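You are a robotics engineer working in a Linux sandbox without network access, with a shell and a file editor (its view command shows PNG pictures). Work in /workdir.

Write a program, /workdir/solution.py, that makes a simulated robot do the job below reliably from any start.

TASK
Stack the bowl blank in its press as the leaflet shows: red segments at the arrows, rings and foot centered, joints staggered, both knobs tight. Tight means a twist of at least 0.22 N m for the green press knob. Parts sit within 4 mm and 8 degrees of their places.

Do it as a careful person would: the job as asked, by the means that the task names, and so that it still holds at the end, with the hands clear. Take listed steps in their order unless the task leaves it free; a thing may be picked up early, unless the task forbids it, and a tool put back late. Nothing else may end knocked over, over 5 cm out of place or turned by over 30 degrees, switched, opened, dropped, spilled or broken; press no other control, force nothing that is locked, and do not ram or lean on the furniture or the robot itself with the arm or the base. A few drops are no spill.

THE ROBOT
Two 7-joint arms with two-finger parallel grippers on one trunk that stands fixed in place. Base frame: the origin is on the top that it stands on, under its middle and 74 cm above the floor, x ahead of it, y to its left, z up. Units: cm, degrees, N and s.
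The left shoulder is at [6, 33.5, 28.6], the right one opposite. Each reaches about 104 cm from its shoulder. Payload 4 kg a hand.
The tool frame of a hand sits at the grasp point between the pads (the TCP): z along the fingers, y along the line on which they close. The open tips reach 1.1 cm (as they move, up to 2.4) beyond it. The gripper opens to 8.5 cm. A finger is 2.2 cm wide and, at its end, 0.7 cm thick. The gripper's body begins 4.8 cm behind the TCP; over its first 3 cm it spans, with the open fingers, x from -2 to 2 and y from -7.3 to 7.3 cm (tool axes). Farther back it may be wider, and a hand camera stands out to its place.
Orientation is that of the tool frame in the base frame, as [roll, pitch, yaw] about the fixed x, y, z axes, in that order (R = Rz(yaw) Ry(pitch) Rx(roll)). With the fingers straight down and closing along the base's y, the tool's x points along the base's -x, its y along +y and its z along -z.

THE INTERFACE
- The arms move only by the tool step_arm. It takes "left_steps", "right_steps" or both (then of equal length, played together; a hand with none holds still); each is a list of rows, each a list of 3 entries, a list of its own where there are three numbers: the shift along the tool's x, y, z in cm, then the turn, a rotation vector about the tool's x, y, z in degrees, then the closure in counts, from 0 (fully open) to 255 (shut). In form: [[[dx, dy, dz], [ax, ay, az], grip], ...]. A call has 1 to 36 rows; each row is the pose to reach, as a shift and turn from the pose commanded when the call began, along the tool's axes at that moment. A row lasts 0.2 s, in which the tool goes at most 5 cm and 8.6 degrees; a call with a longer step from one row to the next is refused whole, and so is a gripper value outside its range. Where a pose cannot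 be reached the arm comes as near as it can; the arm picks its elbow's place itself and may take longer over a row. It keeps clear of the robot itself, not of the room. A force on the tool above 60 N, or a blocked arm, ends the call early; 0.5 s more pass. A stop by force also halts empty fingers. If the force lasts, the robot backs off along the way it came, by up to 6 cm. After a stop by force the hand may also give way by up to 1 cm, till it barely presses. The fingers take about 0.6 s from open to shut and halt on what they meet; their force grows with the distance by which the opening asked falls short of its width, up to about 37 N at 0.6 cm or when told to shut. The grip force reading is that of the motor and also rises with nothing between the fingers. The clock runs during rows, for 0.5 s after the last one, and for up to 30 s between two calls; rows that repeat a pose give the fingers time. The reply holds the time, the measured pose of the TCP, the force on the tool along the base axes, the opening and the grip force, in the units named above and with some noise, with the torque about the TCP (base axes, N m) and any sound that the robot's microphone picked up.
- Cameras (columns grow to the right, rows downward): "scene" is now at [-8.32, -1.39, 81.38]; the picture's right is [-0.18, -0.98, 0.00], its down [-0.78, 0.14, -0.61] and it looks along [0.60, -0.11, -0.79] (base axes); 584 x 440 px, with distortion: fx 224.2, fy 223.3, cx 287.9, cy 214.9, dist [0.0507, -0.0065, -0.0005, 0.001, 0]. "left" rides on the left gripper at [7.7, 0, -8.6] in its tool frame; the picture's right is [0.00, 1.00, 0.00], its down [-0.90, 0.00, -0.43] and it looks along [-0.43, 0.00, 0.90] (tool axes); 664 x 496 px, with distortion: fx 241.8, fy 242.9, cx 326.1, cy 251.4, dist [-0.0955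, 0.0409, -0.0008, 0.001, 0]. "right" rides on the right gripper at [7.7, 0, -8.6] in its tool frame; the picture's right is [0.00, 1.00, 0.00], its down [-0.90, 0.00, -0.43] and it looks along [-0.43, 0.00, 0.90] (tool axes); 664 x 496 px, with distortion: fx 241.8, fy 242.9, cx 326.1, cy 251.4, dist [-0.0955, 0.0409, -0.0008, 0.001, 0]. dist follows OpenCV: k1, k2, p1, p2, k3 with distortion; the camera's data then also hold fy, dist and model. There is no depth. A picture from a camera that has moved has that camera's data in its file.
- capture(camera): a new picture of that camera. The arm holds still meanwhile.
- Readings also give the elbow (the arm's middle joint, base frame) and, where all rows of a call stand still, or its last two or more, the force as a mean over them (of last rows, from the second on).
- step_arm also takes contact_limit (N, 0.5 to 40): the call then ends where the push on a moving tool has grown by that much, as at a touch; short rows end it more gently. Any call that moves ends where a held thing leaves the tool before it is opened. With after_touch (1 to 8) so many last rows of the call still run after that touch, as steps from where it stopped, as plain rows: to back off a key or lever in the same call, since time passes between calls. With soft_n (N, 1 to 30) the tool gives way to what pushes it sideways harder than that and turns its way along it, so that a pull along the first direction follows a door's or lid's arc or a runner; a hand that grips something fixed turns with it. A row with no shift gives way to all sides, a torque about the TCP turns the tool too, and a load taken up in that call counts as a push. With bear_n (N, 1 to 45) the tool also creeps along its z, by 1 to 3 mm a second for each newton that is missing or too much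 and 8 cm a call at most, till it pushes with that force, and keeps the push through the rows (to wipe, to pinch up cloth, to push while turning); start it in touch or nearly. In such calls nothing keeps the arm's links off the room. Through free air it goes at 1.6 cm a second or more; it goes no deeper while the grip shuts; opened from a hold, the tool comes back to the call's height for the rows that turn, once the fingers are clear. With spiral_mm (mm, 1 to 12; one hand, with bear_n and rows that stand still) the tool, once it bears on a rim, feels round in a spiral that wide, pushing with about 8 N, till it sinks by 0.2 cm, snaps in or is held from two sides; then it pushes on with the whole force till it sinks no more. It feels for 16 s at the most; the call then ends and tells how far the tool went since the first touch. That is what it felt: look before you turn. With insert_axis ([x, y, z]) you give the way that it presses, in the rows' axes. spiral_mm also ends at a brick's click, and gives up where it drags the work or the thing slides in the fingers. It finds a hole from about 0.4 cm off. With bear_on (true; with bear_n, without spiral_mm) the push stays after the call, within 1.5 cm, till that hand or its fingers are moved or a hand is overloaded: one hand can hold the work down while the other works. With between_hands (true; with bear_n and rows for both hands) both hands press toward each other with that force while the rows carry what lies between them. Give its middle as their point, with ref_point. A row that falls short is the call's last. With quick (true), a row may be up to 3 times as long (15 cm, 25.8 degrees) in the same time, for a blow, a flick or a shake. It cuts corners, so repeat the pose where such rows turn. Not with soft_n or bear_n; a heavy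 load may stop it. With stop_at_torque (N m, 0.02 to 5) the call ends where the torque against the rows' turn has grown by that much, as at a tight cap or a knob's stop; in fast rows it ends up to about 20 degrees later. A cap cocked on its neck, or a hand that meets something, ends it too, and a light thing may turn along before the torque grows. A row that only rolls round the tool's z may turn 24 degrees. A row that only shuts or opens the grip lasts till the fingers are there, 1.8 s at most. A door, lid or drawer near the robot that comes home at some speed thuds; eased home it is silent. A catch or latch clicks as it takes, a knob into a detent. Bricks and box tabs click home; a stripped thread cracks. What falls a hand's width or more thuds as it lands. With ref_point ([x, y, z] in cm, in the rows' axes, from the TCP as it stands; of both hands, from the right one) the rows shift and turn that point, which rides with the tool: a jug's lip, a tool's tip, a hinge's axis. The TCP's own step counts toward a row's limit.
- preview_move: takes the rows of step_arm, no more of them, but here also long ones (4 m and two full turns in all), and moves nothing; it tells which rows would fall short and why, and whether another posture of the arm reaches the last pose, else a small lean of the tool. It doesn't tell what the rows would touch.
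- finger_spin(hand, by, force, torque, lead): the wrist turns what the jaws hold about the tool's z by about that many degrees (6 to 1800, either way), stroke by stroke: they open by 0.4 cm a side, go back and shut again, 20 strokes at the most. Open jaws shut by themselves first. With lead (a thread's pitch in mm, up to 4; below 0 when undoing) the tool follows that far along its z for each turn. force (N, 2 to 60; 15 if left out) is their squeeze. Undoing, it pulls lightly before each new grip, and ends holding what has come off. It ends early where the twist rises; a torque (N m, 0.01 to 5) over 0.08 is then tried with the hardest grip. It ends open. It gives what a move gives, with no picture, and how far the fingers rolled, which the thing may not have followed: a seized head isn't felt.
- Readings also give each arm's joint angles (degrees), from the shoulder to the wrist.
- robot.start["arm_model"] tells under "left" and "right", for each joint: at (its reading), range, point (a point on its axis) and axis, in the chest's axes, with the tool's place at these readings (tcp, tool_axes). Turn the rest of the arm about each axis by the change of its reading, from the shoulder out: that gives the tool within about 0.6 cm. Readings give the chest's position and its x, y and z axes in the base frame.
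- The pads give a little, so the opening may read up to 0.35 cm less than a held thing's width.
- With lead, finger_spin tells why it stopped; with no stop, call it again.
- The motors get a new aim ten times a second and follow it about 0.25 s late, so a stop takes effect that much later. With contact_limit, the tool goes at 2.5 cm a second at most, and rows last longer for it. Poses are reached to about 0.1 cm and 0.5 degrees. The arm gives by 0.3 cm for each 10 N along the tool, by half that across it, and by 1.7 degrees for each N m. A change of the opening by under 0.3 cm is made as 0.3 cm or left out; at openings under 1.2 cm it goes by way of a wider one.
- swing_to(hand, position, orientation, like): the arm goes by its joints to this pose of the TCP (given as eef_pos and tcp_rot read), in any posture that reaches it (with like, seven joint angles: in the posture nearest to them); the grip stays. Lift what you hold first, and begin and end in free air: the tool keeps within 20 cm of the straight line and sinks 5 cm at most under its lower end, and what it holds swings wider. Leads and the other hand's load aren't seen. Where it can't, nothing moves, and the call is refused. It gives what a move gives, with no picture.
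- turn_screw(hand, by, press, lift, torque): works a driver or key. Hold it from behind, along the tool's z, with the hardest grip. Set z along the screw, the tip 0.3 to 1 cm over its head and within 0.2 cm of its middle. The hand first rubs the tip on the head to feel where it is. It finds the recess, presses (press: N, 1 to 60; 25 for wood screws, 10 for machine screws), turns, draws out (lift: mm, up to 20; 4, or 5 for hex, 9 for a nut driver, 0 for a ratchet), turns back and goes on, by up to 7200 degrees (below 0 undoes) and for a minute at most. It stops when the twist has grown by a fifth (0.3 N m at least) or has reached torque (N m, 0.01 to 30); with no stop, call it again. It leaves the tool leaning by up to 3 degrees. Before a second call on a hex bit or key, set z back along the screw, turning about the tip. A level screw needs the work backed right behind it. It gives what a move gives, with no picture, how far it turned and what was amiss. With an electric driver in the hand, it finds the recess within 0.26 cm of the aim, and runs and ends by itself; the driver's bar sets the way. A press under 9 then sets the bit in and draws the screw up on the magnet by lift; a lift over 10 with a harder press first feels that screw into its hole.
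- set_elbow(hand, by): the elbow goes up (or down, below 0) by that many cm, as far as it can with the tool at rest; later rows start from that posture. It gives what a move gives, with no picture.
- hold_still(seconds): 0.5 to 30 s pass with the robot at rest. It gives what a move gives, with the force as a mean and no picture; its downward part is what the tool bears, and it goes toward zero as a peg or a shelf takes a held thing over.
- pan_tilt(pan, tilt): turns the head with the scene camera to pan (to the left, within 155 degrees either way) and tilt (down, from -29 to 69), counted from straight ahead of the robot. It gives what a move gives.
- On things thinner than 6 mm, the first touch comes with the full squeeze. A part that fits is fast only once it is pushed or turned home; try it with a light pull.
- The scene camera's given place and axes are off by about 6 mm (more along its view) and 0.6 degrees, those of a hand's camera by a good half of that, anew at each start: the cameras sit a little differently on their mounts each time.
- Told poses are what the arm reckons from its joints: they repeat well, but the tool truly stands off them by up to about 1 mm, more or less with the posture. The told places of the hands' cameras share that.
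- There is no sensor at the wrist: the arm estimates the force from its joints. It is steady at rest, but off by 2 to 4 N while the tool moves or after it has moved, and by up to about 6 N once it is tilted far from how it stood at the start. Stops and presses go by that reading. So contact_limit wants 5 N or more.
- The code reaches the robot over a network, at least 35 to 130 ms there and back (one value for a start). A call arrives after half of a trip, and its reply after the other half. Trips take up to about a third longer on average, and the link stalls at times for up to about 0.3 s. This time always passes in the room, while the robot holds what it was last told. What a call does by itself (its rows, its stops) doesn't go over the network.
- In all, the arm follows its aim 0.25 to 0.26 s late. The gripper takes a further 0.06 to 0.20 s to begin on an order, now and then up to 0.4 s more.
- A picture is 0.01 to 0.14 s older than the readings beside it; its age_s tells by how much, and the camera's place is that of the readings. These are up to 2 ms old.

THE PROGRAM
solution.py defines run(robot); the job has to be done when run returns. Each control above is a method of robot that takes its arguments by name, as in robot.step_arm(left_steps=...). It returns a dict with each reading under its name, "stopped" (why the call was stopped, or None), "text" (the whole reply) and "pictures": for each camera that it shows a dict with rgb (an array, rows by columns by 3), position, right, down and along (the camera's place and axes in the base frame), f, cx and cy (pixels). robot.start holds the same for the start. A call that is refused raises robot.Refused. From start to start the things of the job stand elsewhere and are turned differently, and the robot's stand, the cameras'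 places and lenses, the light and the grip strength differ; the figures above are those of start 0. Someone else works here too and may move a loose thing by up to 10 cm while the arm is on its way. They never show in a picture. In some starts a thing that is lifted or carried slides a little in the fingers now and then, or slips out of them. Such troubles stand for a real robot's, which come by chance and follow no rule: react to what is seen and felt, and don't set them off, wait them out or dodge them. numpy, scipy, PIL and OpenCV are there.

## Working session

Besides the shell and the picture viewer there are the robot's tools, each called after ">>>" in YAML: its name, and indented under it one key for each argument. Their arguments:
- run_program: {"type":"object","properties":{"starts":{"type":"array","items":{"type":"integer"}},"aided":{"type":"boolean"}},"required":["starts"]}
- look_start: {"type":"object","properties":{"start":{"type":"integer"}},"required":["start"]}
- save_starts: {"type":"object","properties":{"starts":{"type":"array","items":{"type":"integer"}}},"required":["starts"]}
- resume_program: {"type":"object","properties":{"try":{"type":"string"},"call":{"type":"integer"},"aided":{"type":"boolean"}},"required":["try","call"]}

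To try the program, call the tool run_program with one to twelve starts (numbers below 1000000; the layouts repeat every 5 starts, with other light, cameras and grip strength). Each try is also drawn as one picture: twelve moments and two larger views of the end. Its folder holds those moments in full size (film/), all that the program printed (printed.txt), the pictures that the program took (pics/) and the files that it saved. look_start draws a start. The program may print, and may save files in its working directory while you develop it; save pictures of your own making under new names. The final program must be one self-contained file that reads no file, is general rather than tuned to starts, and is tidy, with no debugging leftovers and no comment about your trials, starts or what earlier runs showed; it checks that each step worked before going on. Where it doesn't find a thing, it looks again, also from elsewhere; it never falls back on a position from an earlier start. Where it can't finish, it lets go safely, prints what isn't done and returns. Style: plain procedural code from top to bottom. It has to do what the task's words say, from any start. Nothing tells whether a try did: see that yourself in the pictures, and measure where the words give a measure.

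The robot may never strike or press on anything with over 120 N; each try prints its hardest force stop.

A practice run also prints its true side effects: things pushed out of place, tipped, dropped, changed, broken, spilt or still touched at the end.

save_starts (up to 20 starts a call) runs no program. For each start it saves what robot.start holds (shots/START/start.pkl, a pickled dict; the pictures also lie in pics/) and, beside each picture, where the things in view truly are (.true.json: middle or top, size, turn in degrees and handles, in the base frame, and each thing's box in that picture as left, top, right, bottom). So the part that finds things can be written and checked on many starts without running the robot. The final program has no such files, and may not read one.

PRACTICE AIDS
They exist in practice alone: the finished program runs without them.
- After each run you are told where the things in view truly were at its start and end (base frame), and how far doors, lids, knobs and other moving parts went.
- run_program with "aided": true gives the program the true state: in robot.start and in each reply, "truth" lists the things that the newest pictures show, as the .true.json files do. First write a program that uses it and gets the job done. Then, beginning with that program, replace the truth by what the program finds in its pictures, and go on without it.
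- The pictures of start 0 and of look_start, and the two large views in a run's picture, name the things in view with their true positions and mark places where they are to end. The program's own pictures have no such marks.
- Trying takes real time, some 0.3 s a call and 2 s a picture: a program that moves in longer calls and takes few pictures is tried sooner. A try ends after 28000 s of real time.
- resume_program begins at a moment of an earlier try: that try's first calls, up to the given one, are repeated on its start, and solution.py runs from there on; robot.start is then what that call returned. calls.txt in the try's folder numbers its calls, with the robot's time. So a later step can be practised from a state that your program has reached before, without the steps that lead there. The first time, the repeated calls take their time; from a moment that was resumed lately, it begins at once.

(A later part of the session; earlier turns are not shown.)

```bash
cd /workdir && wc -l src/*.py dev/*.py && ls runs | tail -5 && cat src/a_shapes.py
```

```text
   253 src/a_shapes.py
   337 src/b_vision.py
   397 src/c_motion.py
   235 src/d_find.py
   591 src/e_task.py
    15 src/z_debug.py
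    10 dev/a1.py
     4 dev/a2.py
    80 dev/ba.py
    20 dev/ba_parts.py
    29 dev/ba_parts2.py
    24 dev/ba_parts3.py
    14 dev/ba_press.py
     8 dev/build.py
    40 dev/cam.py
    29 dev/colours.py
     7 dev/crop.py
    32 dev/disc.py
    39 dev/drop.py
    29 dev/dropdata.py
     9 dev/ed.py
    14 dev/fallen.py
    33 dev/h.py
    27 dev/k1.py
    39 dev/k2.py
    14 dev/k3.py
    16 dev/k4.py
    14 dev/k5.py
    18 dev/k6.py
    21 dev/k7.py
    21 dev/kin.py
     8 dev/lg.py
    29 dev/mv.py
    33 dev/mv2.py
    22 dev/phantom.py
    11 dev/r14.py
    14 dev/resume.py
    17 dev/sheet.py
    76 dev/simplan.py
    16 dev/slid.py
    10 dev/t1.py
    18 dev/t2.py
    30 dev/t3.py
    17 dev/t4.py
    16 dev/t5.py
    21 dev/t6.py
    20 dev/t7.py
    15 dev/t8.py
    12 dev/t9.py
    27 dev/tumble.py
    12 dev/tumble2.py
    24 dev/tumble3.py
     9 dev/tw.py
    19 dev/views.py
  2895 total
021_start28
021_start29
022_start0
022_start1
022_start2
"""Stacks the segmented bowl blank in its press and clamps it.

Lengths are in cm and angles in degrees. A pose is a 4 x 4 matrix. Every thing is found by
matching its edges in the pictures of the hand cameras.
"""
import functools
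import itertools

import cv2
import numpy as np
from scipy.optimize import linear_sum_assignment
from scipy.spatial import ConvexHull
from scipy.spatial.transform import Rotation


# ---------------------------------------------------------------- geometry

def pose(position=(0, 0, 0), turn=(0, 0, 0)):
    matrix = np.eye(4)
    matrix[:3, :3] = cv2.Rodrigues(np.radians(np.asarray(turn, float)))[0]
    matrix[:3, 3] = position
    return matrix


def level(x, y, z, yaw=0.0):
    return pose((x, y, z), (0, 0, yaw))


def inverse(matrix):
    return np.linalg.inv(matrix)


def mapped(matrix, points):
    return np.asarray(points, float) @ matrix[:3, :3].T + matrix[:3, 3]


def shifted(matrix, by):
    return pose(by) @ matrix


def nudged(matrix, change):
    """The pose shifted by change[:3] and turned about its own origin by change[3:], in base axes."""
    result = pose(turn=change[3:]) @ matrix
    result[:3, 3] = matrix[:3, 3] + change[:3]
    return result


def raised(matrix, z):
    return shifted(matrix, (0, 0, z - matrix[2, 3]))


def turn_of(matrix):
    return Rotation.from_matrix(matrix[:3, :3]).as_rotvec(degrees=True)


def difference(matrix, other):
    """The change that nudges the other pose into this one."""
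    return np.r_[matrix[:3, 3] - other[:3, 3], turn_of(matrix @ inverse(other))]


def yaw_of(matrix):
    return np.degrees(np.arctan2(matrix[1, 0], matrix[0, 0]))


def lean_of(matrix):
    return np.degrees(np.arccos(np.clip(matrix[2, 2], -1, 1)))


def wrapped(angle, period=360.0):
    return (angle + period / 2) % period - period / 2


def apart(first, second):
    return np.linalg.norm(first[:3, 3] - second[:3, 3])


# ---------------------------------------------------------------- the things

MAT_TOP, BOARD_TOP, FENCE_TOP, ROD_TOP = 0.9, 2.1, 2.7, 14.1
ROD_X, ROD_RADIUS, THREAD_MM = 11.5, 0.4, 1.25
GROOVE_RADIUS = 6.6
REVERSIBLE = ("segment", "large ring", "small ring", "bar")
PARTS = {"knob": 2, "bar": 1, "foot": 1, "small ring": 1, "large ring": 1, "segment": 12}
SEGMENT = np.array([[1.2, -2.05], [1.2, 2.05], [-1.2, 1.41], [-1.2, -1.41]])
# Colours are log(red / green), log(blue / green) and the green value.
WOODS = [(0.61, -0.28, 105), (0.27, -0.20, 100), (0.04, -0.08, 220)]


def polygon(sides, apothem):
    angles = (np.arange(sides) + 0.5) * 2 * np.pi / sides
    return np.c_[np.cos(angles), np.sin(angles)] * apothem / np.cos(np.pi / sides)


def rectangle(half_x, half_y):
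    return polygon(4, 1) * (half_x, half_y)


def at_height(outline, z):
    return np.c_[outline, np.full(len(outline), float(z))]


def solid(corners):
    """The planes of the convex body round the corners; inside, all of them read below zero."""
    return np.unique(ConvexHull(corners).equations.round(5), axis=0)


def prism(outline, low, high):
    return solid(np.vstack([at_height(outline, low), at_height(outline, high)]))


def hoop(inner, outer, low, high):
    inside, outside = polygon(12, inner), polygon(12, outer)
    return [prism(np.array([inside[i - 1], inside[i], outside[i], outside[i - 1]]), low, high) for i in range(12)]


def rim(outline, z, step, facing=0, rise=0):
    """Samples of a level edge, as rows of: point, direction, its wall's normal, the rise to that wall's other edge."""
    rows = []
    for start, end in zip(outline, np.roll(outline, -1, 0)):
        length = np.linalg.norm(end - start)
        dx, dy = (end - start) / length
        count = max(1, round(length / step) - 1)
        for share in (np.arange(count) + 1) / (count + 1):
            rows.append([*(start + share * (end - start)), z, dx, dy, 0, facing * dy, -facing * dx, 0, rise])
    return np.array(rows)


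def wall(outline, low, high, step, facing=1):
    return np.vstack([rim(outline, high, step, facing, low - high), rim(outline, low, step, facing, high - low)])


def turned(step):
    return [level(0, 0, 0, angle) for angle in range(0, 360, step)]


# A shape holds: edges and solids to fit it by; outline, face and colours to search for it by, in steps of
# yaw_step over its period; and alike, the poses of the thing in the shape's frame that look the same.

def segment_shape():
    uprights = [[x, y, z, 0, 0, 1, 0, 0, 0, 0] for x, y in SEGMENT for z in np.linspace(0.4, 1.8, 5)]
    return dict(edges=np.vstack([wall(SEGMENT, 0, 2.2, 0.24), uprights]), solids=[prism(SEGMENT, 0, 2.2)],
                outline=rim(SEGMENT, 2.2, 0.5), face=at_height(np.vstack([0.3 * SEGMENT, 0.7 * SEGMENT]), 2.2),
                colours=WOODS, period=360, yaw_step=8, height=2.2, alike=turned(360))


def ring_shape(inner, outer, colour):
    inside, outside = polygon(12, inner), polygon(12, outer)
    return dict(edges=np.vstack([wall(outside, 0, 1.8, 0.6), wall(inside, 0, 1.8, 0.45, -1)]),
                solids=hoop(inner, outer, 0, 1.8), outline=np.vstack([rim(outside, 1.8, 1.2), rim(inside, 1.8, 0.8)]),
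                face=at_height(polygon(12, (inner + outer) / 2), 1.8),
                colours=[colour], period=30, yaw_step=5, height=1.8, alike=turned(30))


def foot_shape():
    disc, tenon = polygon(64, 4.4), polygon(40, 2.2)
    return dict(edges=np.vstack([wall(disc, 0, 1.2, 1), rim(tenon, 2.8, 1)]),
                solids=[prism(polygon(16, 4.3), 0, 1.2), prism(polygon(16, 2.15), 1.2, 2.8)],
                outline=rim(disc, 1.2, 1), face=at_height(np.vstack([polygon(8, 3.6), polygon(4, 1)]), 1.2),
                colours=[(0.30, -0.20, 75)], period=1, yaw_step=1, height=2.8, alike=turned(30))


def bar_shape():
    outline, hole = rectangle(13.3, 1.8), polygon(12, 0.48)
    holes = [rim(hole + (x, 0), 2.2, 1) for x in (-ROD_X, ROD_X)]
    ends = [row for row in wall(outline, 0, 2.2, 0.3) if abs(row[4]) > 0.5]
    sides = [row for row in wall(outline, 0, 2.2, 0.8) if abs(row[4]) < 0.5]
    return dict(edges=np.vstack([ends, sides, *holes]), solids=[prism(outline, 0, 2.2)],
                outline=np.vstack([rim(outline, 2.2, 2), [row for row in ends if row[2] > 0]]),
                face=at_height(np.c_[np.linspace(-10, 10, 9), np.zeros(9)], 2.2),
                colours=[(0.09, -0.15, 205)], period=180, yaw_step=1.5, height=2.2, alike=turned(180))


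def knob_shape():
    angles = np.arange(48) * np.pi / 24
    head = np.c_[np.cos(angles), np.sin(angles)] * (1.92 + 0.15 * np.cos(6 * angles))[:, None]
    cap, hub = rim(polygon(20, 0.84), 3.1, 1), rim(polygon(16, 0.8), 0, 1, 1, 1.9)
    return dict(edges=np.vstack([wall(head, 1.92, 3.0, 1), cap, hub]),
                solids=[prism(polygon(12, 1.75), 1.92, 3.0), prism(polygon(12, 0.77), 0, 1.92)],
                outline=rim(head, 3.0, 1), face=at_height(polygon(8, 1.3), 3.0),
                colours=[(-0.60, -0.40, 135)], period=60, yaw_step=10, height=3.0, alike=turned(60))


def press_shape():
    board, outer, inner, disc = rectangle(13.5, 10), polygon(12, 9.23), polygon(12, 7.9), polygon(12, 5.35)
    rods = [prism(polygon(8, ROD_RADIUS) + (x, 0), BOARD_TOP, ROD_TOP) for x in (-ROD_X, ROD_X)]
    edges = [rim(board, BOARD_TOP, 1.2), wall(outer, BOARD_TOP, FENCE_TOP, 0.7),
             wall(inner, BOARD_TOP, FENCE_TOP, 0.7, -1), wall(disc, BOARD_TOP, FENCE_TOP, 0.6)]
    shafts = [(x, 0, z) for x in (-ROD_X, ROD_X) for z in np.arange(ROD_TOP, BOARD_TOP, -0.5)]
    return dict(edges=np.vstack(edges), spikes=np.vstack([at_height(polygon(4, 0.3), 0) + point for point in shafts]),
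                solids=[prism(board, 0, BOARD_TOP), prism(disc, BOARD_TOP, FENCE_TOP), *rods,
                        *hoop(7.9, 9.23, BOARD_TOP, FENCE_TOP)],
                outline=np.vstack([rim(o, FENCE_TOP, 3) for o in (outer, inner, disc, board)]),
                face=at_height(np.vstack([polygon(12, 8.3), polygon(6, 1.5)]), FENCE_TOP),
                colours=[(0.20, -0.35, 155)], period=180, yaw_step=3, height=FENCE_TOP)


SHAPES = {
    "press": press_shape(),
    "segment": segment_shape(),
    "large ring": ring_shape(4.6, 7.2, (0.26, -0.30, 165)),
    "small ring": ring_shape(3.0, 6.0, (0.09, -0.13, 210)),
    "foot": foot_shape(),
    "bar": bar_shape(),
    "knob": knob_shape(),
}


def core(kind):
    """Points inside a thing."""
    return np.vstack([SHAPES[kind]["face"] * (1, 1, share) for share in (0.3, 0.6, 0.9)])


def middle(kind, place):
    return mapped(place, (0, 0, SHAPES[kind]["height"] / 2))


def heights(kind, place):
    return mapped(place, SHAPES[kind]["edges"][:, :3])[:, 2]


def twins(kind):
    """All poses of a part in its own frame that look the same, upside down too."""
    flips = [pose((0, 0, SHAPES[kind]["height"]), (180, 0, 0))] * (kind in REVERSIBLE)
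    return [flip @ alike for flip in [np.eye(4)] + flips for alike in SHAPES[kind]["alike"]]


def radius_of(kind):
    return np.linalg.norm(SHAPES[kind]["edges"][:, :2], axis=1).max()


def tip_length(width):
    """How far the finger tips reach beyond the grasp point at this opening."""
    return np.sqrt(5.75 ** 2 - (width / 2 - 0.565) ** 2) - 3.3


@functools.lru_cache(maxsize=None)
def hand_corners(width):
    """The hand as convex bodies in the tool frame, the two pads first."""
    half, tip = width / 2, tip_length(width)
    pad = [(half, tip), (half + 0.7, tip), (half + 0.9, tip - 3.75), (half, tip - 3.75)]
    finger = [(half, tip - 3.6), (half + 1.5, tip - 3.6), (half + 3.1, tip - 4.9), (half + 3.1, tip - 5.6), (half, tip - 5.6)]
    links = [(half, tip - 5.0), (half + 3.1, tip - 5.0), (6.4 + 0.15 * (width - 2.4), -6.9), (4.0, -10), (0.5, -10), (0.5, -8)]
    bodies = [[(x, side * y, z) for x in (-depth, depth) for y, z in outline]
              for outline, depth in ((pad, 1.1), (finger, 1.4), (links, 1.95)) for side in (-1, 1)]
    bodies.append([(x, y, z) for x, y in rectangle(2, 4) for z in (-5.6, -10)])
    bodies.append([(x, y, z) for x, y in polygon(12, 4.2) for z in (-8.5, -31)])
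    bodies.append([(x, y, z) for x in (3, 10) for y in (-2.3, 2.3) for z in (-8.5, -14)])
    return [np.array(body, float) for body in bodies]


@functools.lru_cache(maxsize=None)
def hand_solids(width):
    return [solid(corners) for corners in hand_corners(width)]
```

```bash
cd /workdir && cat src/b_vision.py
```

```text
# ---------------------------------------------------------------- seeing

# What the program knows as it goes; run() fills it.
state = {}


def make_view(hand, picture, width):
    told = pose(picture["position"])
    told[:3, :3] = Rotation.from_matrix(np.array([picture[axis] for axis in ("right", "down", "along")]).T).as_matrix()
    return dict(hand=hand, told=told, image=np.asarray(picture["rgb"], np.float32), width=round(width, 1),
                lens=(picture["f"], picture.get("fy", picture["f"]), picture["cx"], picture["cy"]),
                dist=picture.get("dist", np.zeros(5)), tool=told @ inverse(state["camera on tool"].get(hand, np.eye(4))))


def camera_of(view):
    return view["told"] @ state["mount"][view["hand"]]


def project(view, points, camera=None):
    """Pixels of points in the base frame; points outside the field of view land far off the picture."""
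    camera = camera_of(view) if camera is None else camera
    local = (points - camera[:3, 3]) @ camera[:3, :3]
    depth = np.maximum(local[..., 2], 1e-3)
    x, y = np.clip(local[..., 0] / depth, -3, 3), np.clip(local[..., 1] / depth, -3, 3)
    k1, k2, p1, p2, k3 = view["dist"]
    r2 = x * x + y * y
    radial = 1 + np.minimum(r2, 4) * (k1 + np.minimum(r2, 4) * (k2 + np.minimum(r2, 4) * k3))
    fx, fy, cx, cy = view["lens"]
    return np.stack([fx * (x * radial + 2 * p1 * x * y + p2 * (r2 + 2 * x * x)) + cx,
                     fy * (y * radial + 2 * p2 * x * y + p1 * (r2 + 2 * y * y)) + cy], -1)


def sample(image, pixels):
    pixels = np.asarray(pixels, np.float32)
    return cv2.remap(image, pixels[..., 0], pixels[..., 1], cv2.INTER_CUBIC, borderMode=cv2.BORDER_REPLICATE)


def entry(points, ends, place, solids, grow):
    """At which share of the way from each point to its end one meets the solids at this place; infinite if never."""
    to_local = inverse(place)
    points, ends = mapped(to_local, points), mapped(to_local, ends)
    result = np.full(len(points), np.inf)
    for planes in solids:
        start = points @ planes[:, :3].T + planes[:, 3] - grow
        rate = ends @ planes[:, :3].T + planes[:, 3] - grow - start
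        cross = -start / np.where(np.abs(rate) < 1e-9, 1e-9, rate)
        inward, outward = np.where(rate < -1e-9, cross, 0).max(1).clip(0), np.where(rate >= -1e-9, cross, 1).min(1).clip(None, 1)
        result = np.where(inward < outward, np.minimum(result, inward), result)
    return result


def shadowed(points, eye, place, solids, grow):
    """Which points the solids at this place hide from the eye."""
    return np.isfinite(entry(points, eye, place, solids, grow))


def in_sight(view, points, others=()):
    """Which points are in the picture and hidden neither by the hand nor by the other things."""
    pixels = project(view, points)
    height, width = view["image"].shape[:2]
    seen = (pixels > 5).all(1) & (pixels < (width - 6, height - 6)).all(1)
    eye = camera_of(view)[:3, 3]
    blockers = [(view["tool"], hand_solids(view["width"])[:-1], 0.15)]
    blockers += [(place, SHAPES[kind]["solids"], 0.08) for kind, place in others]
    for place, solids, grow in blockers:
        seen[seen] = ~shadowed(points[seen], eye, place, solids, grow)
    return seen


def visible_edges(view, kind, place, others=()):
    """The edge samples of a thing that the view should show. A wall seen very flat shows only its far edge."""
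    edges, eye = SHAPES[kind]["edges"], camera_of(view)[:3, 3]
    sight = mapped(inverse(place), eye) - edges[:, :3]
    distance = np.linalg.norm(sight, axis=1)
    facing = (sight * edges[:, 6:9]).sum(1) / distance
    wall_pixels = facing * np.abs(edges[:, 9] * sight[:, 2]) / distance ** 2 * view["lens"][0]
    shown = np.where(edges[:, 9] * sight[:, 2] > 0, facing > 0, (wall_pixels <= 0) | (wall_pixels > 2))
    edges = edges[shown & (np.abs((sight * edges[:, 3:6]).sum(1)) < 0.93 * distance)]
    points = mapped(place, edges[:, :3])
    return edges[in_sight(view, points, others) & ~shadowed(points, eye, place, SHAPES[kind]["solids"], -0.02)]


def match_edges(view, place, edges, reach):
    """For edge samples: the model point, the nearby edge pixel across it, and the edge's normal."""
    if not len(edges):
        return np.zeros((0, 3)), np.zeros((0, 2)), np.zeros((0, 2))
    pixels = project(view, mapped(place, edges[:, :3]))
    along = project(view, mapped(place, edges[:, :3] + 0.01 * edges[:, 3:6])) - pixels
    along /= np.linalg.norm(along, axis=1)[:, None] + 1e-12
    across = along[:, ::-1] * (1, -1)
    steps = np.arange(-reach - 1, reach + 1.01, 0.25)
    profile = sum(sample(view["image"], (pixels + side * along)[:, None] + steps[:, None] * across[:, None])
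                  for side in (-1, 0, 1)) / 3
    slope, steps = np.linalg.norm(profile[:, 4:] - profile[:, :-4], axis=2), steps[3:-3]
    before, here, after = slope[:, :-2], slope[:, 1:-1], slope[:, 2:]
    worth = np.where((here >= before) & (here > after), np.sqrt(here) * np.exp(-1.4 * (steps / reach) ** 2), 0)
    rows, best = np.arange(len(edges)), worth.argmax(1)
    before, here, after = before[rows, best], here[rows, best], after[rows, best]
    offset = steps[best] + 0.125 * (before - after) / np.minimum(before - 2 * here + after, -1e-6)
    found = (worth.max(1) > 0) & (here > 5)
    return edges[found, :3], (pixels + offset[:, None] * across)[found], across[found]


def edge_errors(view, place, matches, camera=None):
    points, pixels, across = matches
    return ((project(view, mapped(place, points), camera) - pixels) * across).sum(1)


def improved(errors, values, slack, reach):
    """A few robust Gauss-Newton steps; the values are drawn toward zero as their slack tells."""
    for _ in range(3):
        now = errors(values)
        slopes = np.array([errors(values + 1e-3 * step) - now for step in np.eye(len(values))]).T / 1e-3
        weighted = slopes.T / (1 + (now / max(0.3, reach / 4)) ** 2)
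        values = values - np.linalg.solve(weighted @ slopes + np.diag(slack ** -2.0), weighted @ now + values / slack ** 2)
    return values


ON_FLOOR = np.array([2, 2, 0.08, 0.3, 0.3, 20])
NEAR, FAR = (3, 2, 1.5), (6, 4, 3, 2, 1.5)


def fit(kind, place, views, slack=ON_FLOOR, others=(), reaches=FAR, fewest=0):
    """Fits a thing's edges to the views. Gives its pose and the share of its edges that were found.

    The slack tells how far it may shift along and turn about its own axes. The share
    counts on at least the fewest edge samples, so that a pose gains nothing by hiding some.
    """
    def moved(change):
        return place @ pose(change[:3], change[3:])

    values = np.zeros(6)
    for reach in reaches:
        edges = [visible_edges(view, kind, moved(values), others) for view in views]
        matches = [match_edges(view, moved(values), rows, reach) for view, rows in zip(views, edges)]

        def errors(trial):
            return np.concatenate([edge_errors(view, moved(trial), m) for view, m in zip(views, matches)])

        values = improved(errors, values, slack, reach)
    expected = max(sum(len(rows) for rows in edges), fewest, 0.15 * len(SHAPES[kind]["edges"]))
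    tolerance = max(0.7, 0.06 * views[0]["lens"][0] / apart(camera_of(views[0]), place))
    return moved(values), (np.abs(errors(values)) < tolerance).sum() / expected


def support(kind, place, view, others, fewest):
    """A quick score of a pose: how near the edges in the view lie to those of the thing."""
    edges = visible_edges(view, kind, place, others)
    errors = edge_errors(view, place, match_edges(view, place, edges, 3))
    return np.exp(-(errors / 1.8) ** 2).sum() / max(len(edges), fewest, 1)


def best_fit(kind, expected, guesses, view, slack, others=()):
    """Fits the most promising of many guesses round the expected pose, and gives the best."""
    fewest = len(visible_edges(view, kind, expected, others))
    ranked = sorted(guesses, key=lambda guess: -support(kind, guess, view, others, fewest))
    return max((fit(kind, guess, [view], slack, others, (4,) + NEAR, fewest) for guess in ranked[:6]), key=lambda f: f[1])


def calibrate(views, press):
    """Finds how the camera of these views sits on its mount, together with the pose of the press."""
    hand = views[0]["hand"]
    slack = np.array([0.5] * 6 + [2, 2, 0.03, 0.03, 0.03, 5] + [0.03] * 6 * len(views))
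    values = np.zeros(len(slack))
    for reach in (10, 8, 6, 5, 4, 3, 2, 1.5, 1.5):
        now = nudged(press, values[6:12])
        matches = [match_edges(view, now, visible_edges(view, "press", now), reach) for view in views]

        def errors(trial):
            mount, place = pose(trial[:3], trial[3:6]), nudged(press, trial[6:12])
            return np.concatenate([edge_errors(view, place, m, nudged(view["told"] @ mount, wobble))
                                   for view, m, wobble in zip(views, matches, trial[12:].reshape(-1, 6))])

        values = improved(errors, values, slack, reach)
        state["mount"][hand] = pose(values[:3], values[3:6])
    return nudged(press, values[6:12]), (np.abs(errors(values)) < 0.7).mean()


def shade(rgb):
    logs = np.log(np.maximum(rgb, 0) + 4)
    return np.stack([logs[..., 0] - logs[..., 1], logs[..., 2] - logs[..., 1], logs[..., 1]], -1)


def colour_at(view, points, others=()):
    points = points[in_sight(view, points, others)]
    if not len(points):
        return np.full(3, np.nan)
    return np.median(shade(sample(cv2.blur(view["image"], (3, 3)), project(view, points)[None])[0]), 0) - state["tint"][view["hand"]]


def colour_miss(kind, colour):
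    """How far a colour is from the nearest one of the kind, in steps of its usual spread. Glare bleaches it."""
    misses = []
    for red, blue, green in SHAPES[kind]["colours"]:
        brighter = colour[..., 2] - np.log(green + 4)
        fade, vivid = np.exp(-0.85 * np.maximum(brighter, 0)), np.hypot(red, blue)
        misses.append(((colour[..., 0] - red * fade) / (0.035 + 0.09 * vivid)) ** 2
                      + ((colour[..., 1] - blue * fade) / (0.05 + 0.1 * vivid)) ** 2 + (brighter / 0.3) ** 2)
    return np.sqrt(np.min(misses, 0))


def colour_map(view, kind, image):
    """How well each pixel has a colour of the kind, from 0 to 1."""
    return 1 / (1 + (colour_miss(kind, shade(image) - state["tint"][view["hand"]]) / 3.5) ** 4)


def edge_maps(image):
    """For each of twelve directions, how clearly each pixel lies on an edge that runs that way, from 0 to 1."""
    d_row, d_column = np.gradient(image, axis=(0, 1))
    maps = []
    for angle in np.arange(12) * np.pi / 12:
        across = np.linalg.norm(np.sin(angle) * d_row - np.cos(angle) * d_column, axis=2)
        along = np.linalg.norm(np.cos(angle) * d_row + np.sin(angle) * d_column, axis=2)
        strength = np.maximum(across - along, 0)
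        maps.append(strength / (strength + 6))
    return np.array(maps, np.float32)


def candidates(view, kind, floor, centre, radius, count):
    """Level poses of a kind on this floor whose outline and colour match the view best."""
    shape, cell = SHAPES[kind], 0.15
    outline, face = shape["outline"], shape["face"]
    border = int(np.linalg.norm(outline[:, :2], axis=1).max() / cell) + 2
    size = 2 * int(radius / cell) + 1
    line = (np.arange(size + 2 * border) - border - size // 2) * cell
    xs, ys = np.meshgrid(centre[0] + line, centre[1] + line, indexing="ij")
    ground = np.stack([xs, ys, np.full(xs.shape, floor + outline[0, 2])], -1)
    plan = cv2.GaussianBlur(sample(view["image"], project(view, ground)), (0, 0), 0.8)
    coarse = ground[::4, ::4]
    seen = in_sight(view, coarse.reshape(-1, 3)).reshape(coarse.shape[:2])
    seen = cv2.erode(seen.repeat(4, 0).repeat(4, 1).astype(np.uint8), np.ones((7, 7)))[:len(xs), :len(xs)] > 0
    edges = np.where(seen, edge_maps(plan), 0.25).astype(np.float32)
    colours = np.where(seen, colour_map(view, kind, plan), 0.3).astype(np.float32)

    def window(image, point):
        i, j = np.round(point[:2] / cell).astype(int) + border
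        return image[i:i + size, j:j + size]

    best, best_yaw = np.zeros((size, size), np.float32), np.zeros((size, size))
    for yaw in np.arange(0, shape["period"], shape["yaw_step"]):
        turn = level(0, 0, 0, yaw)
        bins = np.round((np.degrees(np.arctan2(outline[:, 4], outline[:, 3])) + yaw) / 15).astype(int) % 12
        score = sum(window(edges[b], point) for b, point in zip(bins, mapped(turn, outline[:, :3]))) / len(outline)
        score *= sum(window(colours, point) for point in mapped(turn, face)) / len(face)
        best_yaw[score > best] = yaw
        best = np.maximum(best, score)
    found = []
    while len(found) < count and best.max() > 0.2:
        i, j = np.unravel_index(best.argmax(), best.shape)
        found.append(level(xs[i + border, j + border], ys[i + border, j + border], floor, best_yaw[i, j]))
        cv2.circle(best, (int(j), int(i)), int(1.5 / cell), 0, -1)
    return found


def clues_in(view, kind, others):
    """What speaks for a part of the kind in a view: its colour, and edges that the other things don't account for."""
    known = np.zeros(view["image"].shape[:2], np.uint8)
    for index, (other, place) in enumerate(others):
        edges = visible_edges(view, other, place, others[:index] + others[index + 1:])
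        ends = [project(view, mapped(place, edges[:, :3] + side * edges[:, 3:6])) for side in (-0.4, 0.4)]
        cv2.polylines(known, np.stack(ends, 1).round().astype(np.int32), False, 1, 3)
    image = cv2.GaussianBlur(view["image"], (0, 0), 0.7)
    sharp = np.minimum(edge_maps(image), np.where(known, 0.3, 1).astype(np.float32))
    broad = np.maximum(sharp, 0.7 * np.maximum(np.roll(sharp, 1, 0), np.roll(sharp, -1, 0)))
    broad = np.array([cv2.GaussianBlur(cv2.dilate(layer, np.ones((3, 3))), (0, 0), 1.5) for layer in broad])
    return dict(view=view, sharp=sharp, broad=broad, busy=sharp.max(0), colours=colour_map(view, kind, image))


@functools.lru_cache(maxsize=None)
def aspects(kind):
    """Some edge samples of a kind, directions from all round, and which of the samples show from each direction."""
    edges = SHAPES[kind]["edges"][np.linspace(0, len(SHAPES[kind]["edges"]) - 1, 50).astype(int)]
    sides = Rotation.random(300, 0).apply((0, 0, 1))
    return edges, sides, np.array([~shadowed(edges[:, :3], 100 * side, np.eye(4), SHAPES[kind]["solids"], -0.02) for side in sides])


def likeness(kind, places, clues, grain):
    """Scores many poses of a part at once, by the sharp or the broad edges of the clues."""
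    edges, sides, showing = aspects(kind)
    points, ahead, inner = (local @ places[:, :3, :3].transpose(0, 2, 1) + places[:, None, :3, 3]
                            for local in (edges[:, :3], edges[:, :3] + 0.05 * edges[:, 3:6], core(kind)[::2]))
    total = 0
    for clue in clues:
        view = clue["view"]
        pixels, limit = project(view, points), np.array(view["image"].shape[1::-1]) - 1
        bins = np.round(np.arctan2(*(project(view, ahead) - pixels).T) * 12 / np.pi).astype(int) % 12
        (x, y), (u, v) = (np.clip(p.round(), 0, limit).astype(int).T for p in (pixels, project(view, inner)))
        sight = np.einsum("ni,nij->nj", camera_of(view)[:3, 3] - places[:, :3, 3], places[:, :3, :3])
        shown = showing[(sight @ sides.T).argmax(1)].T
        total += np.average(clue[grain][bins, y, x], 0, shown) * clue["colours"][v, u].mean(0)
    return total / len(clues)


def tumbles(kind, place):
    """The poses that a part may have after a fall, with each of its sides up, round the same middle."""
    turns = Rotation.create_group("O").as_rotvec(degrees=True) if kind in ("segment", "knob") else [(0, 0, 0)]
    centre = pose(middle(kind, np.eye(4)))
    return np.array([place @ centre @ pose(turn=turn) @ inverse(centre) for turn in [*turns] + [(90, 0, 0)] * (kind == "bar")])


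def climb(kind, guess, clues):
    """The poses near the guess that match the clues best, found by random steps that grow finer."""
    centre, chance = pose(middle(kind, np.eye(4))), np.random.default_rng(0)
    points = SHAPES[kind]["edges"][:, :3] - centre[:3, 3]
    arms = np.array([np.linalg.norm(np.delete(points, axis, 1), axis=1).max() for axis in range(3)])
    places = np.resize(tumbles(kind, guess), (96, 4, 4))
    for count, step in ((96, 0.9), (64, 0.5), (48, 0.35), (32, 0.25), (24, 0.18), (16, 0.12), (12, 0.08)):
        changes = np.tile(np.eye(4), (count * 40, 1, 1))
        changes[:, :3, 3] = chance.normal(0, step, (count * 40, 3))
        changes[:, :3, :3] = Rotation.from_rotvec(chance.normal(0, step, (count * 40, 3)) / arms).as_matrix()
        changes[::40] = np.eye(4)
        trials = places[:count].repeat(40, 0) @ centre @ changes @ inverse(centre)
        scores = likeness(kind, trials, clues, "broad" if step > 0.2 else "sharp").reshape(count, 40)
        places = trials[40 * np.arange(count) + scores.argmax(1)][np.argsort(-scores.max(1))]
    return places[:(scores.max(1) > 0.33).sum()]


def fit_any_pose(kind, guess, clues, others):
    """Fits a part that may lie on any side or lean. Gives its pose and the share of its edges that were found."""
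    def best(places):
        fits = [fit(kind, place, views, np.array([0.4, 0.4, 0.4, 8, 8, 8]), others, (4,) + NEAR) for place in places]
        return max(fits, key=lambda f: f[1], default=(guess, 0))

    def patterned(place):
        pixels = [project(view, mapped(place, core(kind)))[None] for view in views]
        return kind != "knob" and np.median([sample(clue["busy"], at) for clue, at in zip(clues, pixels)]) > 0.5

    views = [clue["view"] for clue in clues]
    place, share = best([place for place in climb(kind, guess, clues)[:6] if not patterned(place)])
    if share > 0.6:
        alike = tumbles(kind, place)
        place, share = best(alike[np.argsort(-likeness(kind, alike, clues, "broad"))[:8]])
        top = pose((*middle(kind, place)[:2], heights(kind, place).max()))
        place, share = best([top @ pose(turn=(x, y, 0)) @ inverse(top) @ place for x in (-15, 0, 15) for y in (-15, 0, 15)])
    return place, 0 if patterned(place) or heights(kind, place).min() < -0.4 else share
```

```bash
cd /workdir && cat src/c_motion.py
```

```text
# ---------------------------------------------------------------- what is known of the bench

# The stack holds pairs of a kind and a seat, which is a pose in the frame of the press. A loose part is
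# astray unless it stands on the mat. Things are pairs of a kind and a pose in the base frame.

def stacked():
    return [(kind, state["press"] @ place) for kind, place in state["stack"]]


def loose_but(parts):
    return [part for part in state["loose"] if not any(part is other for other in parts)]


def surroundings(*without):
    return [("press", state["press"])] + stacked() + [(part["kind"], part["pose"]) for part in loose_but(without)]


def loose(kind):
    return [part for part in state["loose"] if part["kind"] == kind]


def vacant():
    """The kinds, woods and seats of the design that are still to be filled, in their order."""
    return [step for step in state["design"] if all(apart(step[2], seat) > 1 for _, seat in state["stack"])]


def lacking(kind):
    """How many parts of a kind are neither in the stack nor known to lie somewhere."""
    return PARTS[kind] - len(loose(kind)) - sum(other == kind for other, _ in state["stack"])


def overlapping(kind, place, other_kind, other_place):
    for (a, at), (b, bt) in (((kind, place), (other_kind, other_place)), ((other_kind, other_place), (kind, place))):
        points = mapped(inverse(bt) @ at, core(a))
        if any(((points @ planes[:, :3].T + planes[:, 3]).max(1) < 0).any() for planes in SHAPES[b]["solids"]):
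            return True
    return False


def cloud(things):
    """Points on the surfaces of the things."""
    return np.vstack([mapped(place, SHAPES[kind][name][:, :3]) for kind, place in things
                      for name in ("edges", "face", "spikes") if name in SHAPES[kind]])


def bodies(things):
    """The solids of the things in the base frame, each with the same number of planes."""
    return np.array([np.resize(planes @ inverse(place), (24, 4)) for kind, place in things for planes in SHAPES[kind]["solids"]])


# ---------------------------------------------------------------- knowing the arms

HANDS = ("right", "left")
UPPER_ARM, FOREARM, WRIST_BACK = 42.0, 31.4, 30.9
TRAVEL_Z, CARRY_Z, CARRY_GAP, WIDE = 20.0, 4.8, 1.7, 8.5
# Ways of doing a thing are weighed by a cost; from this cost on, a way is ruled out.
RULED_OUT = 100
# Points of the hand, and how far each of them has to stay from the middle of an arm's column.
BULGES = np.array([(0, 0, 0, 8.3), (0, 3.2, -6, 9.5), (0, -3.2, -6, 9.5), (8, 0, -11, 7.7), (0, 0, -18, 11.2), (0, 0, -31, 11)])


def pointing(position, yaw, tilt=0.0):
    """Fingers down with the camera's side toward yaw; tilt leans the wrist away from the camera."""
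    return pose(position, (0, 0, yaw)) @ pose(turn=(0, -tilt, 0)) @ pose(turn=(180, 0, 0))


def heading(tool):
    return np.degrees(np.arctan2(tool[0, 1], -tool[1, 1]))


def arm_line(hand, tool):
    """From the shoulder to the wrist."""
    return mapped(tool, (0, 0, -WRIST_BACK)) - state["shoulder"][hand]


def bearing(hand, tool):
    line = arm_line(hand, tool)
    return np.degrees(np.arctan2(line[1], line[0]))


def column_gap(tool):
    points = mapped(tool, BULGES[:, :3])[:, :2]
    return min((np.linalg.norm(points - shoulder[:2], axis=1) - BULGES[:, 3]).min() for shoulder in state["shoulder"].values())


def strain(hand, tool):
    """The cost of a pose for this arm, reckoned with the elbow at its highest."""
    line = arm_line(hand, tool)
    length, ahead = np.linalg.norm(line), line[:2] / np.linalg.norm(line[:2])
    rise = np.arcsin(line[2] / length) + np.arccos(np.clip(
        (length ** 2 + UPPER_ARM ** 2 - FOREARM ** 2) / (2 * length * UPPER_ARM), -1, 1))
    elbow = UPPER_ARM * np.r_[np.cos(rise) * ahead, np.sin(rise)]
    wrist_bend = np.degrees(np.arccos(np.clip((line - elbow) @ tool[:3, 2] / FOREARM, -1, 1)))
    roll, gap = abs(wrapped(heading(tool) - bearing(hand, tool))), column_gap(tool)
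    return (RULED_OUT * (not 27.2 < length < 71.5 or wrist_bend > 114 or gap < 0) + 0.4 * max(0, 33 - length, length - 63)
            + 0.2 * max(0, np.degrees(rise) - 80) + 0.15 * max(0, wrist_bend - 95, 20 - wrist_bend)
            + 0.06 * max(0, roll - 135) + 0.3 * max(0, 8 - gap) + 2 * max(0, 2.5 - gap))


def crowding(tool, width, points, solids, floor):
    """The cost of a pose of the hand among these points and solids; it is ruled out where the hand would touch."""
    corners = [mapped(tool, body) for body in hand_corners(round(width, 1))]
    points = mapped(inverse(tool), points)
    points = np.vstack([points[np.linalg.norm(points, axis=1) < 20], (50, 50, 50)])
    gaps = [min((points @ planes[:, :3].T + planes[:, 3]).max(1).min(), (solids[..., :3] @ body.T + solids[..., 3:]).max(1).min())
            for planes, body in zip(hand_solids(round(width, 1)), corners)]
    above = [body[:, 2].min() - floor for body in corners]
    return (RULED_OUT * (min(gaps[:2] + above[:2]) < 0.1 or min(gaps[2:]) < 0.25 or min(above[2:]) < 0.8)
            + 4 * max(0, 1.3 - min(gaps[2:])))


def posture(hand, joints):
    """The arm at these joint angles: its tool, the height of its elbow, and how the tool moves with each joint."""
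    model, link, points, axes = state["arm"][hand], state["chest"], [], []
    for point, axis, change in zip(model["point"], model["axis"], joints - model["at"]):
        points.append(mapped(link, point))
        axes.append(link[:3, :3] @ axis)
        link = link @ pose(point, axis * change) @ pose(-point)
    tool = link @ pose(model["tcp"])
    tool[:3, :3] = tool[:3, :3] @ model["tool_axes"].T
    rates = np.vstack([np.radians(np.cross(axes, tool[:3, 3] - points)).T, np.transpose(axes)])
    return dict(joints=joints, tool=tool, elbow=points[3][2], rates=rates, stuck=False)


def rehearse(hand, arm, poses):
    """The postures along the poses. Like the robot, it turns the joints as little as it can, and none beyond its end."""
    path = []
    for tool in poses:
        wanted, step, free = difference(tool, arm["tool"]), np.zeros(7), np.ones(7, bool)
        low, high = state["arm"][hand]["range"].T - arm["joints"]
        for _ in range(2):
            step[free] = np.linalg.lstsq(arm["rates"][:, free], wanted - arm["rates"][:, ~free] @ step[~free], rcond=None)[0]
            free, step = free & (low < step) & (step < high), np.clip(step, low, high)
            if free.all():
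                break
        stuck = np.linalg.norm(arm["rates"] @ step - wanted) > 0.3 or np.abs(step).max() > 35
        arm = dict(posture(hand, arm["joints"] + step), stuck=stuck)
        path.append(arm)
    return path


def with_high_elbow(hand, arm):
    """The posture with the same pose of the tool and the elbow nearly at its highest."""
    tool = arm["tool"]
    for _ in range(30):
        idle = 5 * np.linalg.svd(arm["rates"])[2][-1]
        higher = max((posture(hand, arm["joints"] + step) for step in (idle, -idle)), key=lambda a: a["elbow"])
        if higher["elbow"] < arm["elbow"] + 0.12:
            break
        arm = rehearse(hand, higher, [tool])[0]
    return arm


def discomfort(hand, arm):
    """The cost of a posture: joints near their ends, a twisted arm, an elbow low over the bench, the hand at a column."""
    low, high = state["arm"][hand]["range"].T
    margins = np.minimum(arm["joints"] - low, high - arm["joints"])
    return (RULED_OUT * (arm["stuck"] or arm["elbow"] < 40) + 8 * (margins < 1).sum() + 0.15 * np.maximum(0, 20 - margins).sum()
            + 0.0003 * (arm["joints"][[2, 4]] ** 2).sum() + 0.4 * max(0, 50 - arm["elbow"])
            + 5 * max(0, 1.5 - column_gap(arm["tool"])))


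def between(start, goal, turn=None, stride=4.0, swing=8.4):
    """Poses along the straight way, turning by turn about the vertical (the short way if left out)."""
    turn = wrapped(heading(goal) - heading(start)) if turn is None else turn
    rest = turn_of(inverse(start) @ level(0, 0, 0, -turn) @ goal)
    count = int(np.ceil(max(apart(start, goal) / stride, (abs(turn) + np.linalg.norm(rest)) / swing, 1)))
    poses = []
    for share in np.arange(1, count + 1) / count:
        poses.append(level(0, 0, 0, share * turn) @ start @ pose(turn=share * rest))
        poses[-1][:3, 3] = start[:3, 3] + share * (goal[:3, 3] - start[:3, 3])
    return poses


def route(hand, start, goal, turn, upright, **pace):
    """The legs of a way up, across and down. The hand turns where the arm is freest, and may go upright."""
    if abs(turn) < 5 and np.linalg.norm((start - goal)[:2, 3]) < 1:
        return [between(start, goal, **pace)]
    first, last = (raised(tool, max(TRAVEL_Z, tool[2, 3])) for tool in (start, goal))
    leaving, coming = (pointing(tool[:3, 3], heading(tool)) if upright else tool for tool in (first, last))
    way = np.linspace(first[:3, 3], last[:3, 3], 9)
    spot = min(way, key=lambda point: abs(np.linalg.norm(point[:2] - state["shoulder"][hand][:2]) - 47))
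    before, after = shifted(leaving, spot - way[0]), shifted(coming, spot - way[-1])
    stops = [start, first, leaving, before, after, coming, last, goal]
    legs = [(here, there, turn if here is before else None) for here, there in zip(stops, stops[1:])]
    return [between(*leg, **pace) for leg in legs if leg[2] or not np.allclose(*leg[:2], atol=0.01)]


def carry_height(hand, tool, points):
    """How low this pose may be set for the hand and its load to stay well clear of the bench and the points."""
    held = state["held"][hand]
    load, width = tool @ held["pose"], round(held["width"], 1)
    room = min(heights(held["kind"], load).min(), mapped(tool, np.vstack(hand_corners(width)))[:, 2].min()) - CARRY_Z
    shares = [entry(points, points + (0, 0, room), place, solids, CARRY_GAP).min()
              for place, solids in ((tool, hand_solids(width)), (load, SHAPES[held["kind"]]["solids"]))]
    return tool[2, 3] - room * min(1, *shares)


def carried_low(hand, start, legs):
    """The same way, but only as high as it has to be, so that a part that falls comes to little harm."""
    points, goal = cloud(surroundings()), legs[-1][-1]
    points = points[points[:, 2] > CARRY_Z - CARRY_GAP]
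    legs = [[tool for tool in leg if tool[2, 3] > TRAVEL_Z - 0.01] for leg in legs]
    needs = [start[2, 3]] + [carry_height(hand, tool, points) for tool in sum(legs, [])] + [goal[2, 3]]
    needs = np.max([needs[:-2], needs[1:-1], needs[2:]], 0)
    levels = iter(np.minimum(np.maximum.accumulate(needs), np.maximum.accumulate(needs[::-1])[::-1]))
    result = [[] for _ in legs]
    for leg, poses in zip(legs, result):
        for tool in leg:
            tool = raised(tool, next(levels))
            poses += between(start, tool, stride=4.5, swing=8.5) + [tool] * int(tool[2, 3] > start[2, 3] + 2)
            start = tool
    return result + [between(start, goal)]


def easiest_route(hand, arm, start, goal, beyond, failed=()):
    """The easiest way to the goal and on beyond it: either way round, upright or not, with a pause to lift the elbow."""
    short, options = wrapped(heading(goal) - heading(start)), []
    carrying = hand in state["held"] and max(start[2, 3], goal[2, 3]) < TRAVEL_Z + 2
    for high, upright, turn in itertools.product({not carrying, True}, (False, True), (short, short - np.copysign(360, short))):
        legs = route(hand, start, goal, turn, upright)
        legs = legs if high or len(legs) == 1 else carried_low(hand, start, legs)
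        poses = sum(legs, [])
        whole = poses + between(goal, beyond)
        plain = rehearse(hand, arm, whole)
        least_roll = int(np.argmin([abs(passed["joints"][6]) for passed in plain[:len(poses)]]))
        for pause in {0, least_roll + 1, *itertools.accumulate(len(leg) for leg in legs)}:
            path = plain
            if pause:
                lifted = with_high_elbow(hand, plain[pause - 1])
                path = plain[:pause] + [lifted] + rehearse(hand, lifted, whole[pause:])
            costs = [discomfort(hand, passed) for passed in path]
            cost = (max(costs) + costs[-1] + 0.005 * len(poses) + 0.4 * bool(pause) + 3 * (high and carrying)
                    + 15 * failed.count((upright, turn > 0)))
            options.append(dict(cost=cost, turn=turn, upright=upright, poses=poses, pause=pause, end=path[-1]))
            if options[-1]["cost"] < 0.8:
                return options[-1]
    return min(options, key=lambda option: option["cost"])


# ---------------------------------------------------------------- moving

def call(control, **arguments):
    reply = getattr(state["robot"], control)(**arguments)
    state["readings"].update(reply)
    state["calls"] = state.get("calls", 0) + 1  #D
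    return reply


def reading(hand, name):
    return np.array(state["readings"][f"{hand}_{name}"], float)


def measured(hand):
    tool = pose(reading(hand, "eef_pos"))
    tool[:3, :3] = Rotation.from_euler("xyz", reading(hand, "tcp_rot"), degrees=True).as_matrix()
    return tool


def posture_now(hand):
    return posture(hand, reading(hand, "joint angles"))


def look(hand):
    """A new view, placed so that it agrees with the reading of the tool."""
    view = make_view(hand, call("capture", camera=hand)["pictures"][hand], float(reading(hand, "width")))
    offset = reading(hand, "eef_pos") - view["tool"][:3, 3]
    view["told"], view["tool"] = shifted(view["told"], offset), shifted(view["tool"], offset)
    state["views"] = state["views"][-9:] + [view]
    log("look", hand, view["width"])  #D
    keep_view(view)  #D
    return view


def rows_for(hand, poses):
    origin, counts = inverse(state["aim"][hand]), int(np.clip(round((8.48 - state["opening"][hand]) * 30), 0, 255))
    rows = [[(origin @ tool)[:3, 3].tolist(), turn_of(origin @ tool).tolist(), counts] for tool in poses]
    return {f"{hand}_steps": rows}


def forget_aim(hand):
    state["aim"][hand], state["aim readings"][hand] = measured(hand), 1


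def follow(hand, poses, touching=False, **options):
    """Runs the poses and keeps track of the pose last commanded. Tells whether the hand got there."""
    for first in range(0, len(poses), 36):
        reply = call("step_arm", **rows_for(hand, poses[first:first + 36]), **options)
        aim = poses[first:first + 36][-1]
        error = difference(measured(hand), aim)
        log("  move", hand[0], aim[:3, 3], "h%.0f" % heading(aim), "err", error, "F", reading(hand, "contact_force"), "w", reading(hand, "width"), "j", reading(hand, "joint angles").round(), "el", reading(hand, "elbow")[2], options or "", extra(reply))  #D
        if reply["stopped"] or not touching and (np.linalg.norm(error[:3]) > 0.4 or np.linalg.norm(error[3:]) > 2):
            forget_aim(hand)
            return False
        if not touching:
            state["aim readings"][hand] = min(state["aim readings"][hand] + 1, 8)
            aim = nudged(aim, error / state["aim readings"][hand])
        state["aim"][hand] = aim
    return True


def move(hand, goal, stride=4.0, **options):
    return follow(hand, between(state["aim"][hand], goal, stride=stride), **options)


def set_opening(hand, width):
    state["opening"][hand] = width
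    follow(hand, [state["aim"][hand]], touching=True)


def lift_elbow(hand, least=0.5):
    """Lifts the elbow, clear of what stands on the bench, if it has sunk by so much."""
    arm = posture_now(hand)
    sag = with_high_elbow(hand, arm)["elbow"] - arm["elbow"]
    if sag > least:
        reply = call("set_elbow", hand=hand, by=float(sag))
        log("  elbow", hand, "%.1f" % sag, reading(hand, "joint angles").round(), "meant", with_high_elbow(hand, arm)["joints"].round(), extra(reply))  #D
        state["aim readings"][hand] = 1


def travel(hand, goal, beyond=None):
    """Goes to the goal by way of free air, so that the arm can go on to the pose beyond. Tells whether it got there."""
    failed = []
    for _ in range(3):
        way = easiest_route(hand, posture_now(hand), state["aim"][hand], goal, goal if beyond is None else beyond, failed)
        poses, pause = way["poses"], way["pause"]
        log("  travel", hand, "cost %.1f turn %.0f" % (way["cost"], way["turn"]), way["upright"], way["pause"], len(poses), way["end"]["joints"].round(), np.array([p[2, 3] for p in poses]).round().astype(int) if hand in state["held"] else "")  #D
        if way["cost"] >= RULED_OUT:
            log("NOTE no route", hand)  #D
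            break
        if follow(hand, poses[:pause]):
            if pause:
                lift_elbow(hand)
            if follow(hand, poses[pause:]):
                return True
        log("NOTE travel short", hand, "cost %.1f" % way["cost"], extra(state["readings"])[:200])  #D
        if state["readings"]["stopped"]:
            break
        failed.append((way["upright"], way["turn"] > 0))
    return False


def reach_cost(hand, goals):
    """The cost of going to these poses one after the other."""
    arm, start, cost = posture_now(hand), state["aim"][hand], 0
    for goal in goals:
        way = easiest_route(hand, arm, start, raised(goal, max(TRAVEL_Z, goal[2, 3])), goal)
        arm, start, cost = way["end"], goal, cost + way["cost"]
    return cost


def clear_of_robot(hand, goal):
    """Asks the robot whether the arm can go to the goal without meeting the other arm or the trunk."""
    way = easiest_route(hand, posture_now(hand), state["aim"][hand], goal, goal)
    legs = route(hand, state["aim"][hand], goal, way["turn"], way["upright"], stride=100, swing=90)
    text = call("preview_move", **rows_for(hand, sum(legs, [])))["text"]
    if "fall short" in text: log("  preview", text[:200])  #D
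    return "would meet" not in text


def park(hand):
    """Takes the hand out to its own side and, there, unwinds the arm's joints."""
    if hand in state["parked"]:
        return
    shoulder = state["shoulder"][hand]
    outward = np.sign(shoulder[1])
    spot = pointing((shoulder[0] + 45, shoulder[1] + 12 * outward, 34), 15 * outward)
    if not travel(hand, spot) or np.abs(reading(hand, "joint angles")[[0, 2, 4]]).max() > 45:
        move(hand, raised(state["aim"][hand], spot[2, 3]))
        try:
            call("swing_to", hand=hand, position=spot[:3, 3].tolist(), like=[0, 20, 0, 80, 0, 80, 0],
                 orientation=Rotation.from_matrix(spot[:3, :3]).as_euler("xyz", degrees=True).tolist())
            log("NOTE swing", hand, reading(hand, "joint angles"), extra(state["readings"]))  #D
        except state["robot"].Refused as refusal:
            print(f"The {hand} arm stays as it is: {refusal}")
        forget_aim(hand)
    lift_elbow(hand, 0.1)
    state["parked"].add(hand)


def make_room(hand):
    """Sends the other hand out of the way."""
    park(HANDS[1 - HANDS.index(hand)])
    state["parked"].discard(hand)


def reach(hand, goal, beyond=None):
    """Travels to the goal; an arm that finds no way there is unwound first."""
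    if travel(hand, goal, beyond):
        return True
    if state["readings"]["stopped"]:
        return False
    park(hand)
    state["parked"].discard(hand)
    return travel(hand, goal, beyond)
```

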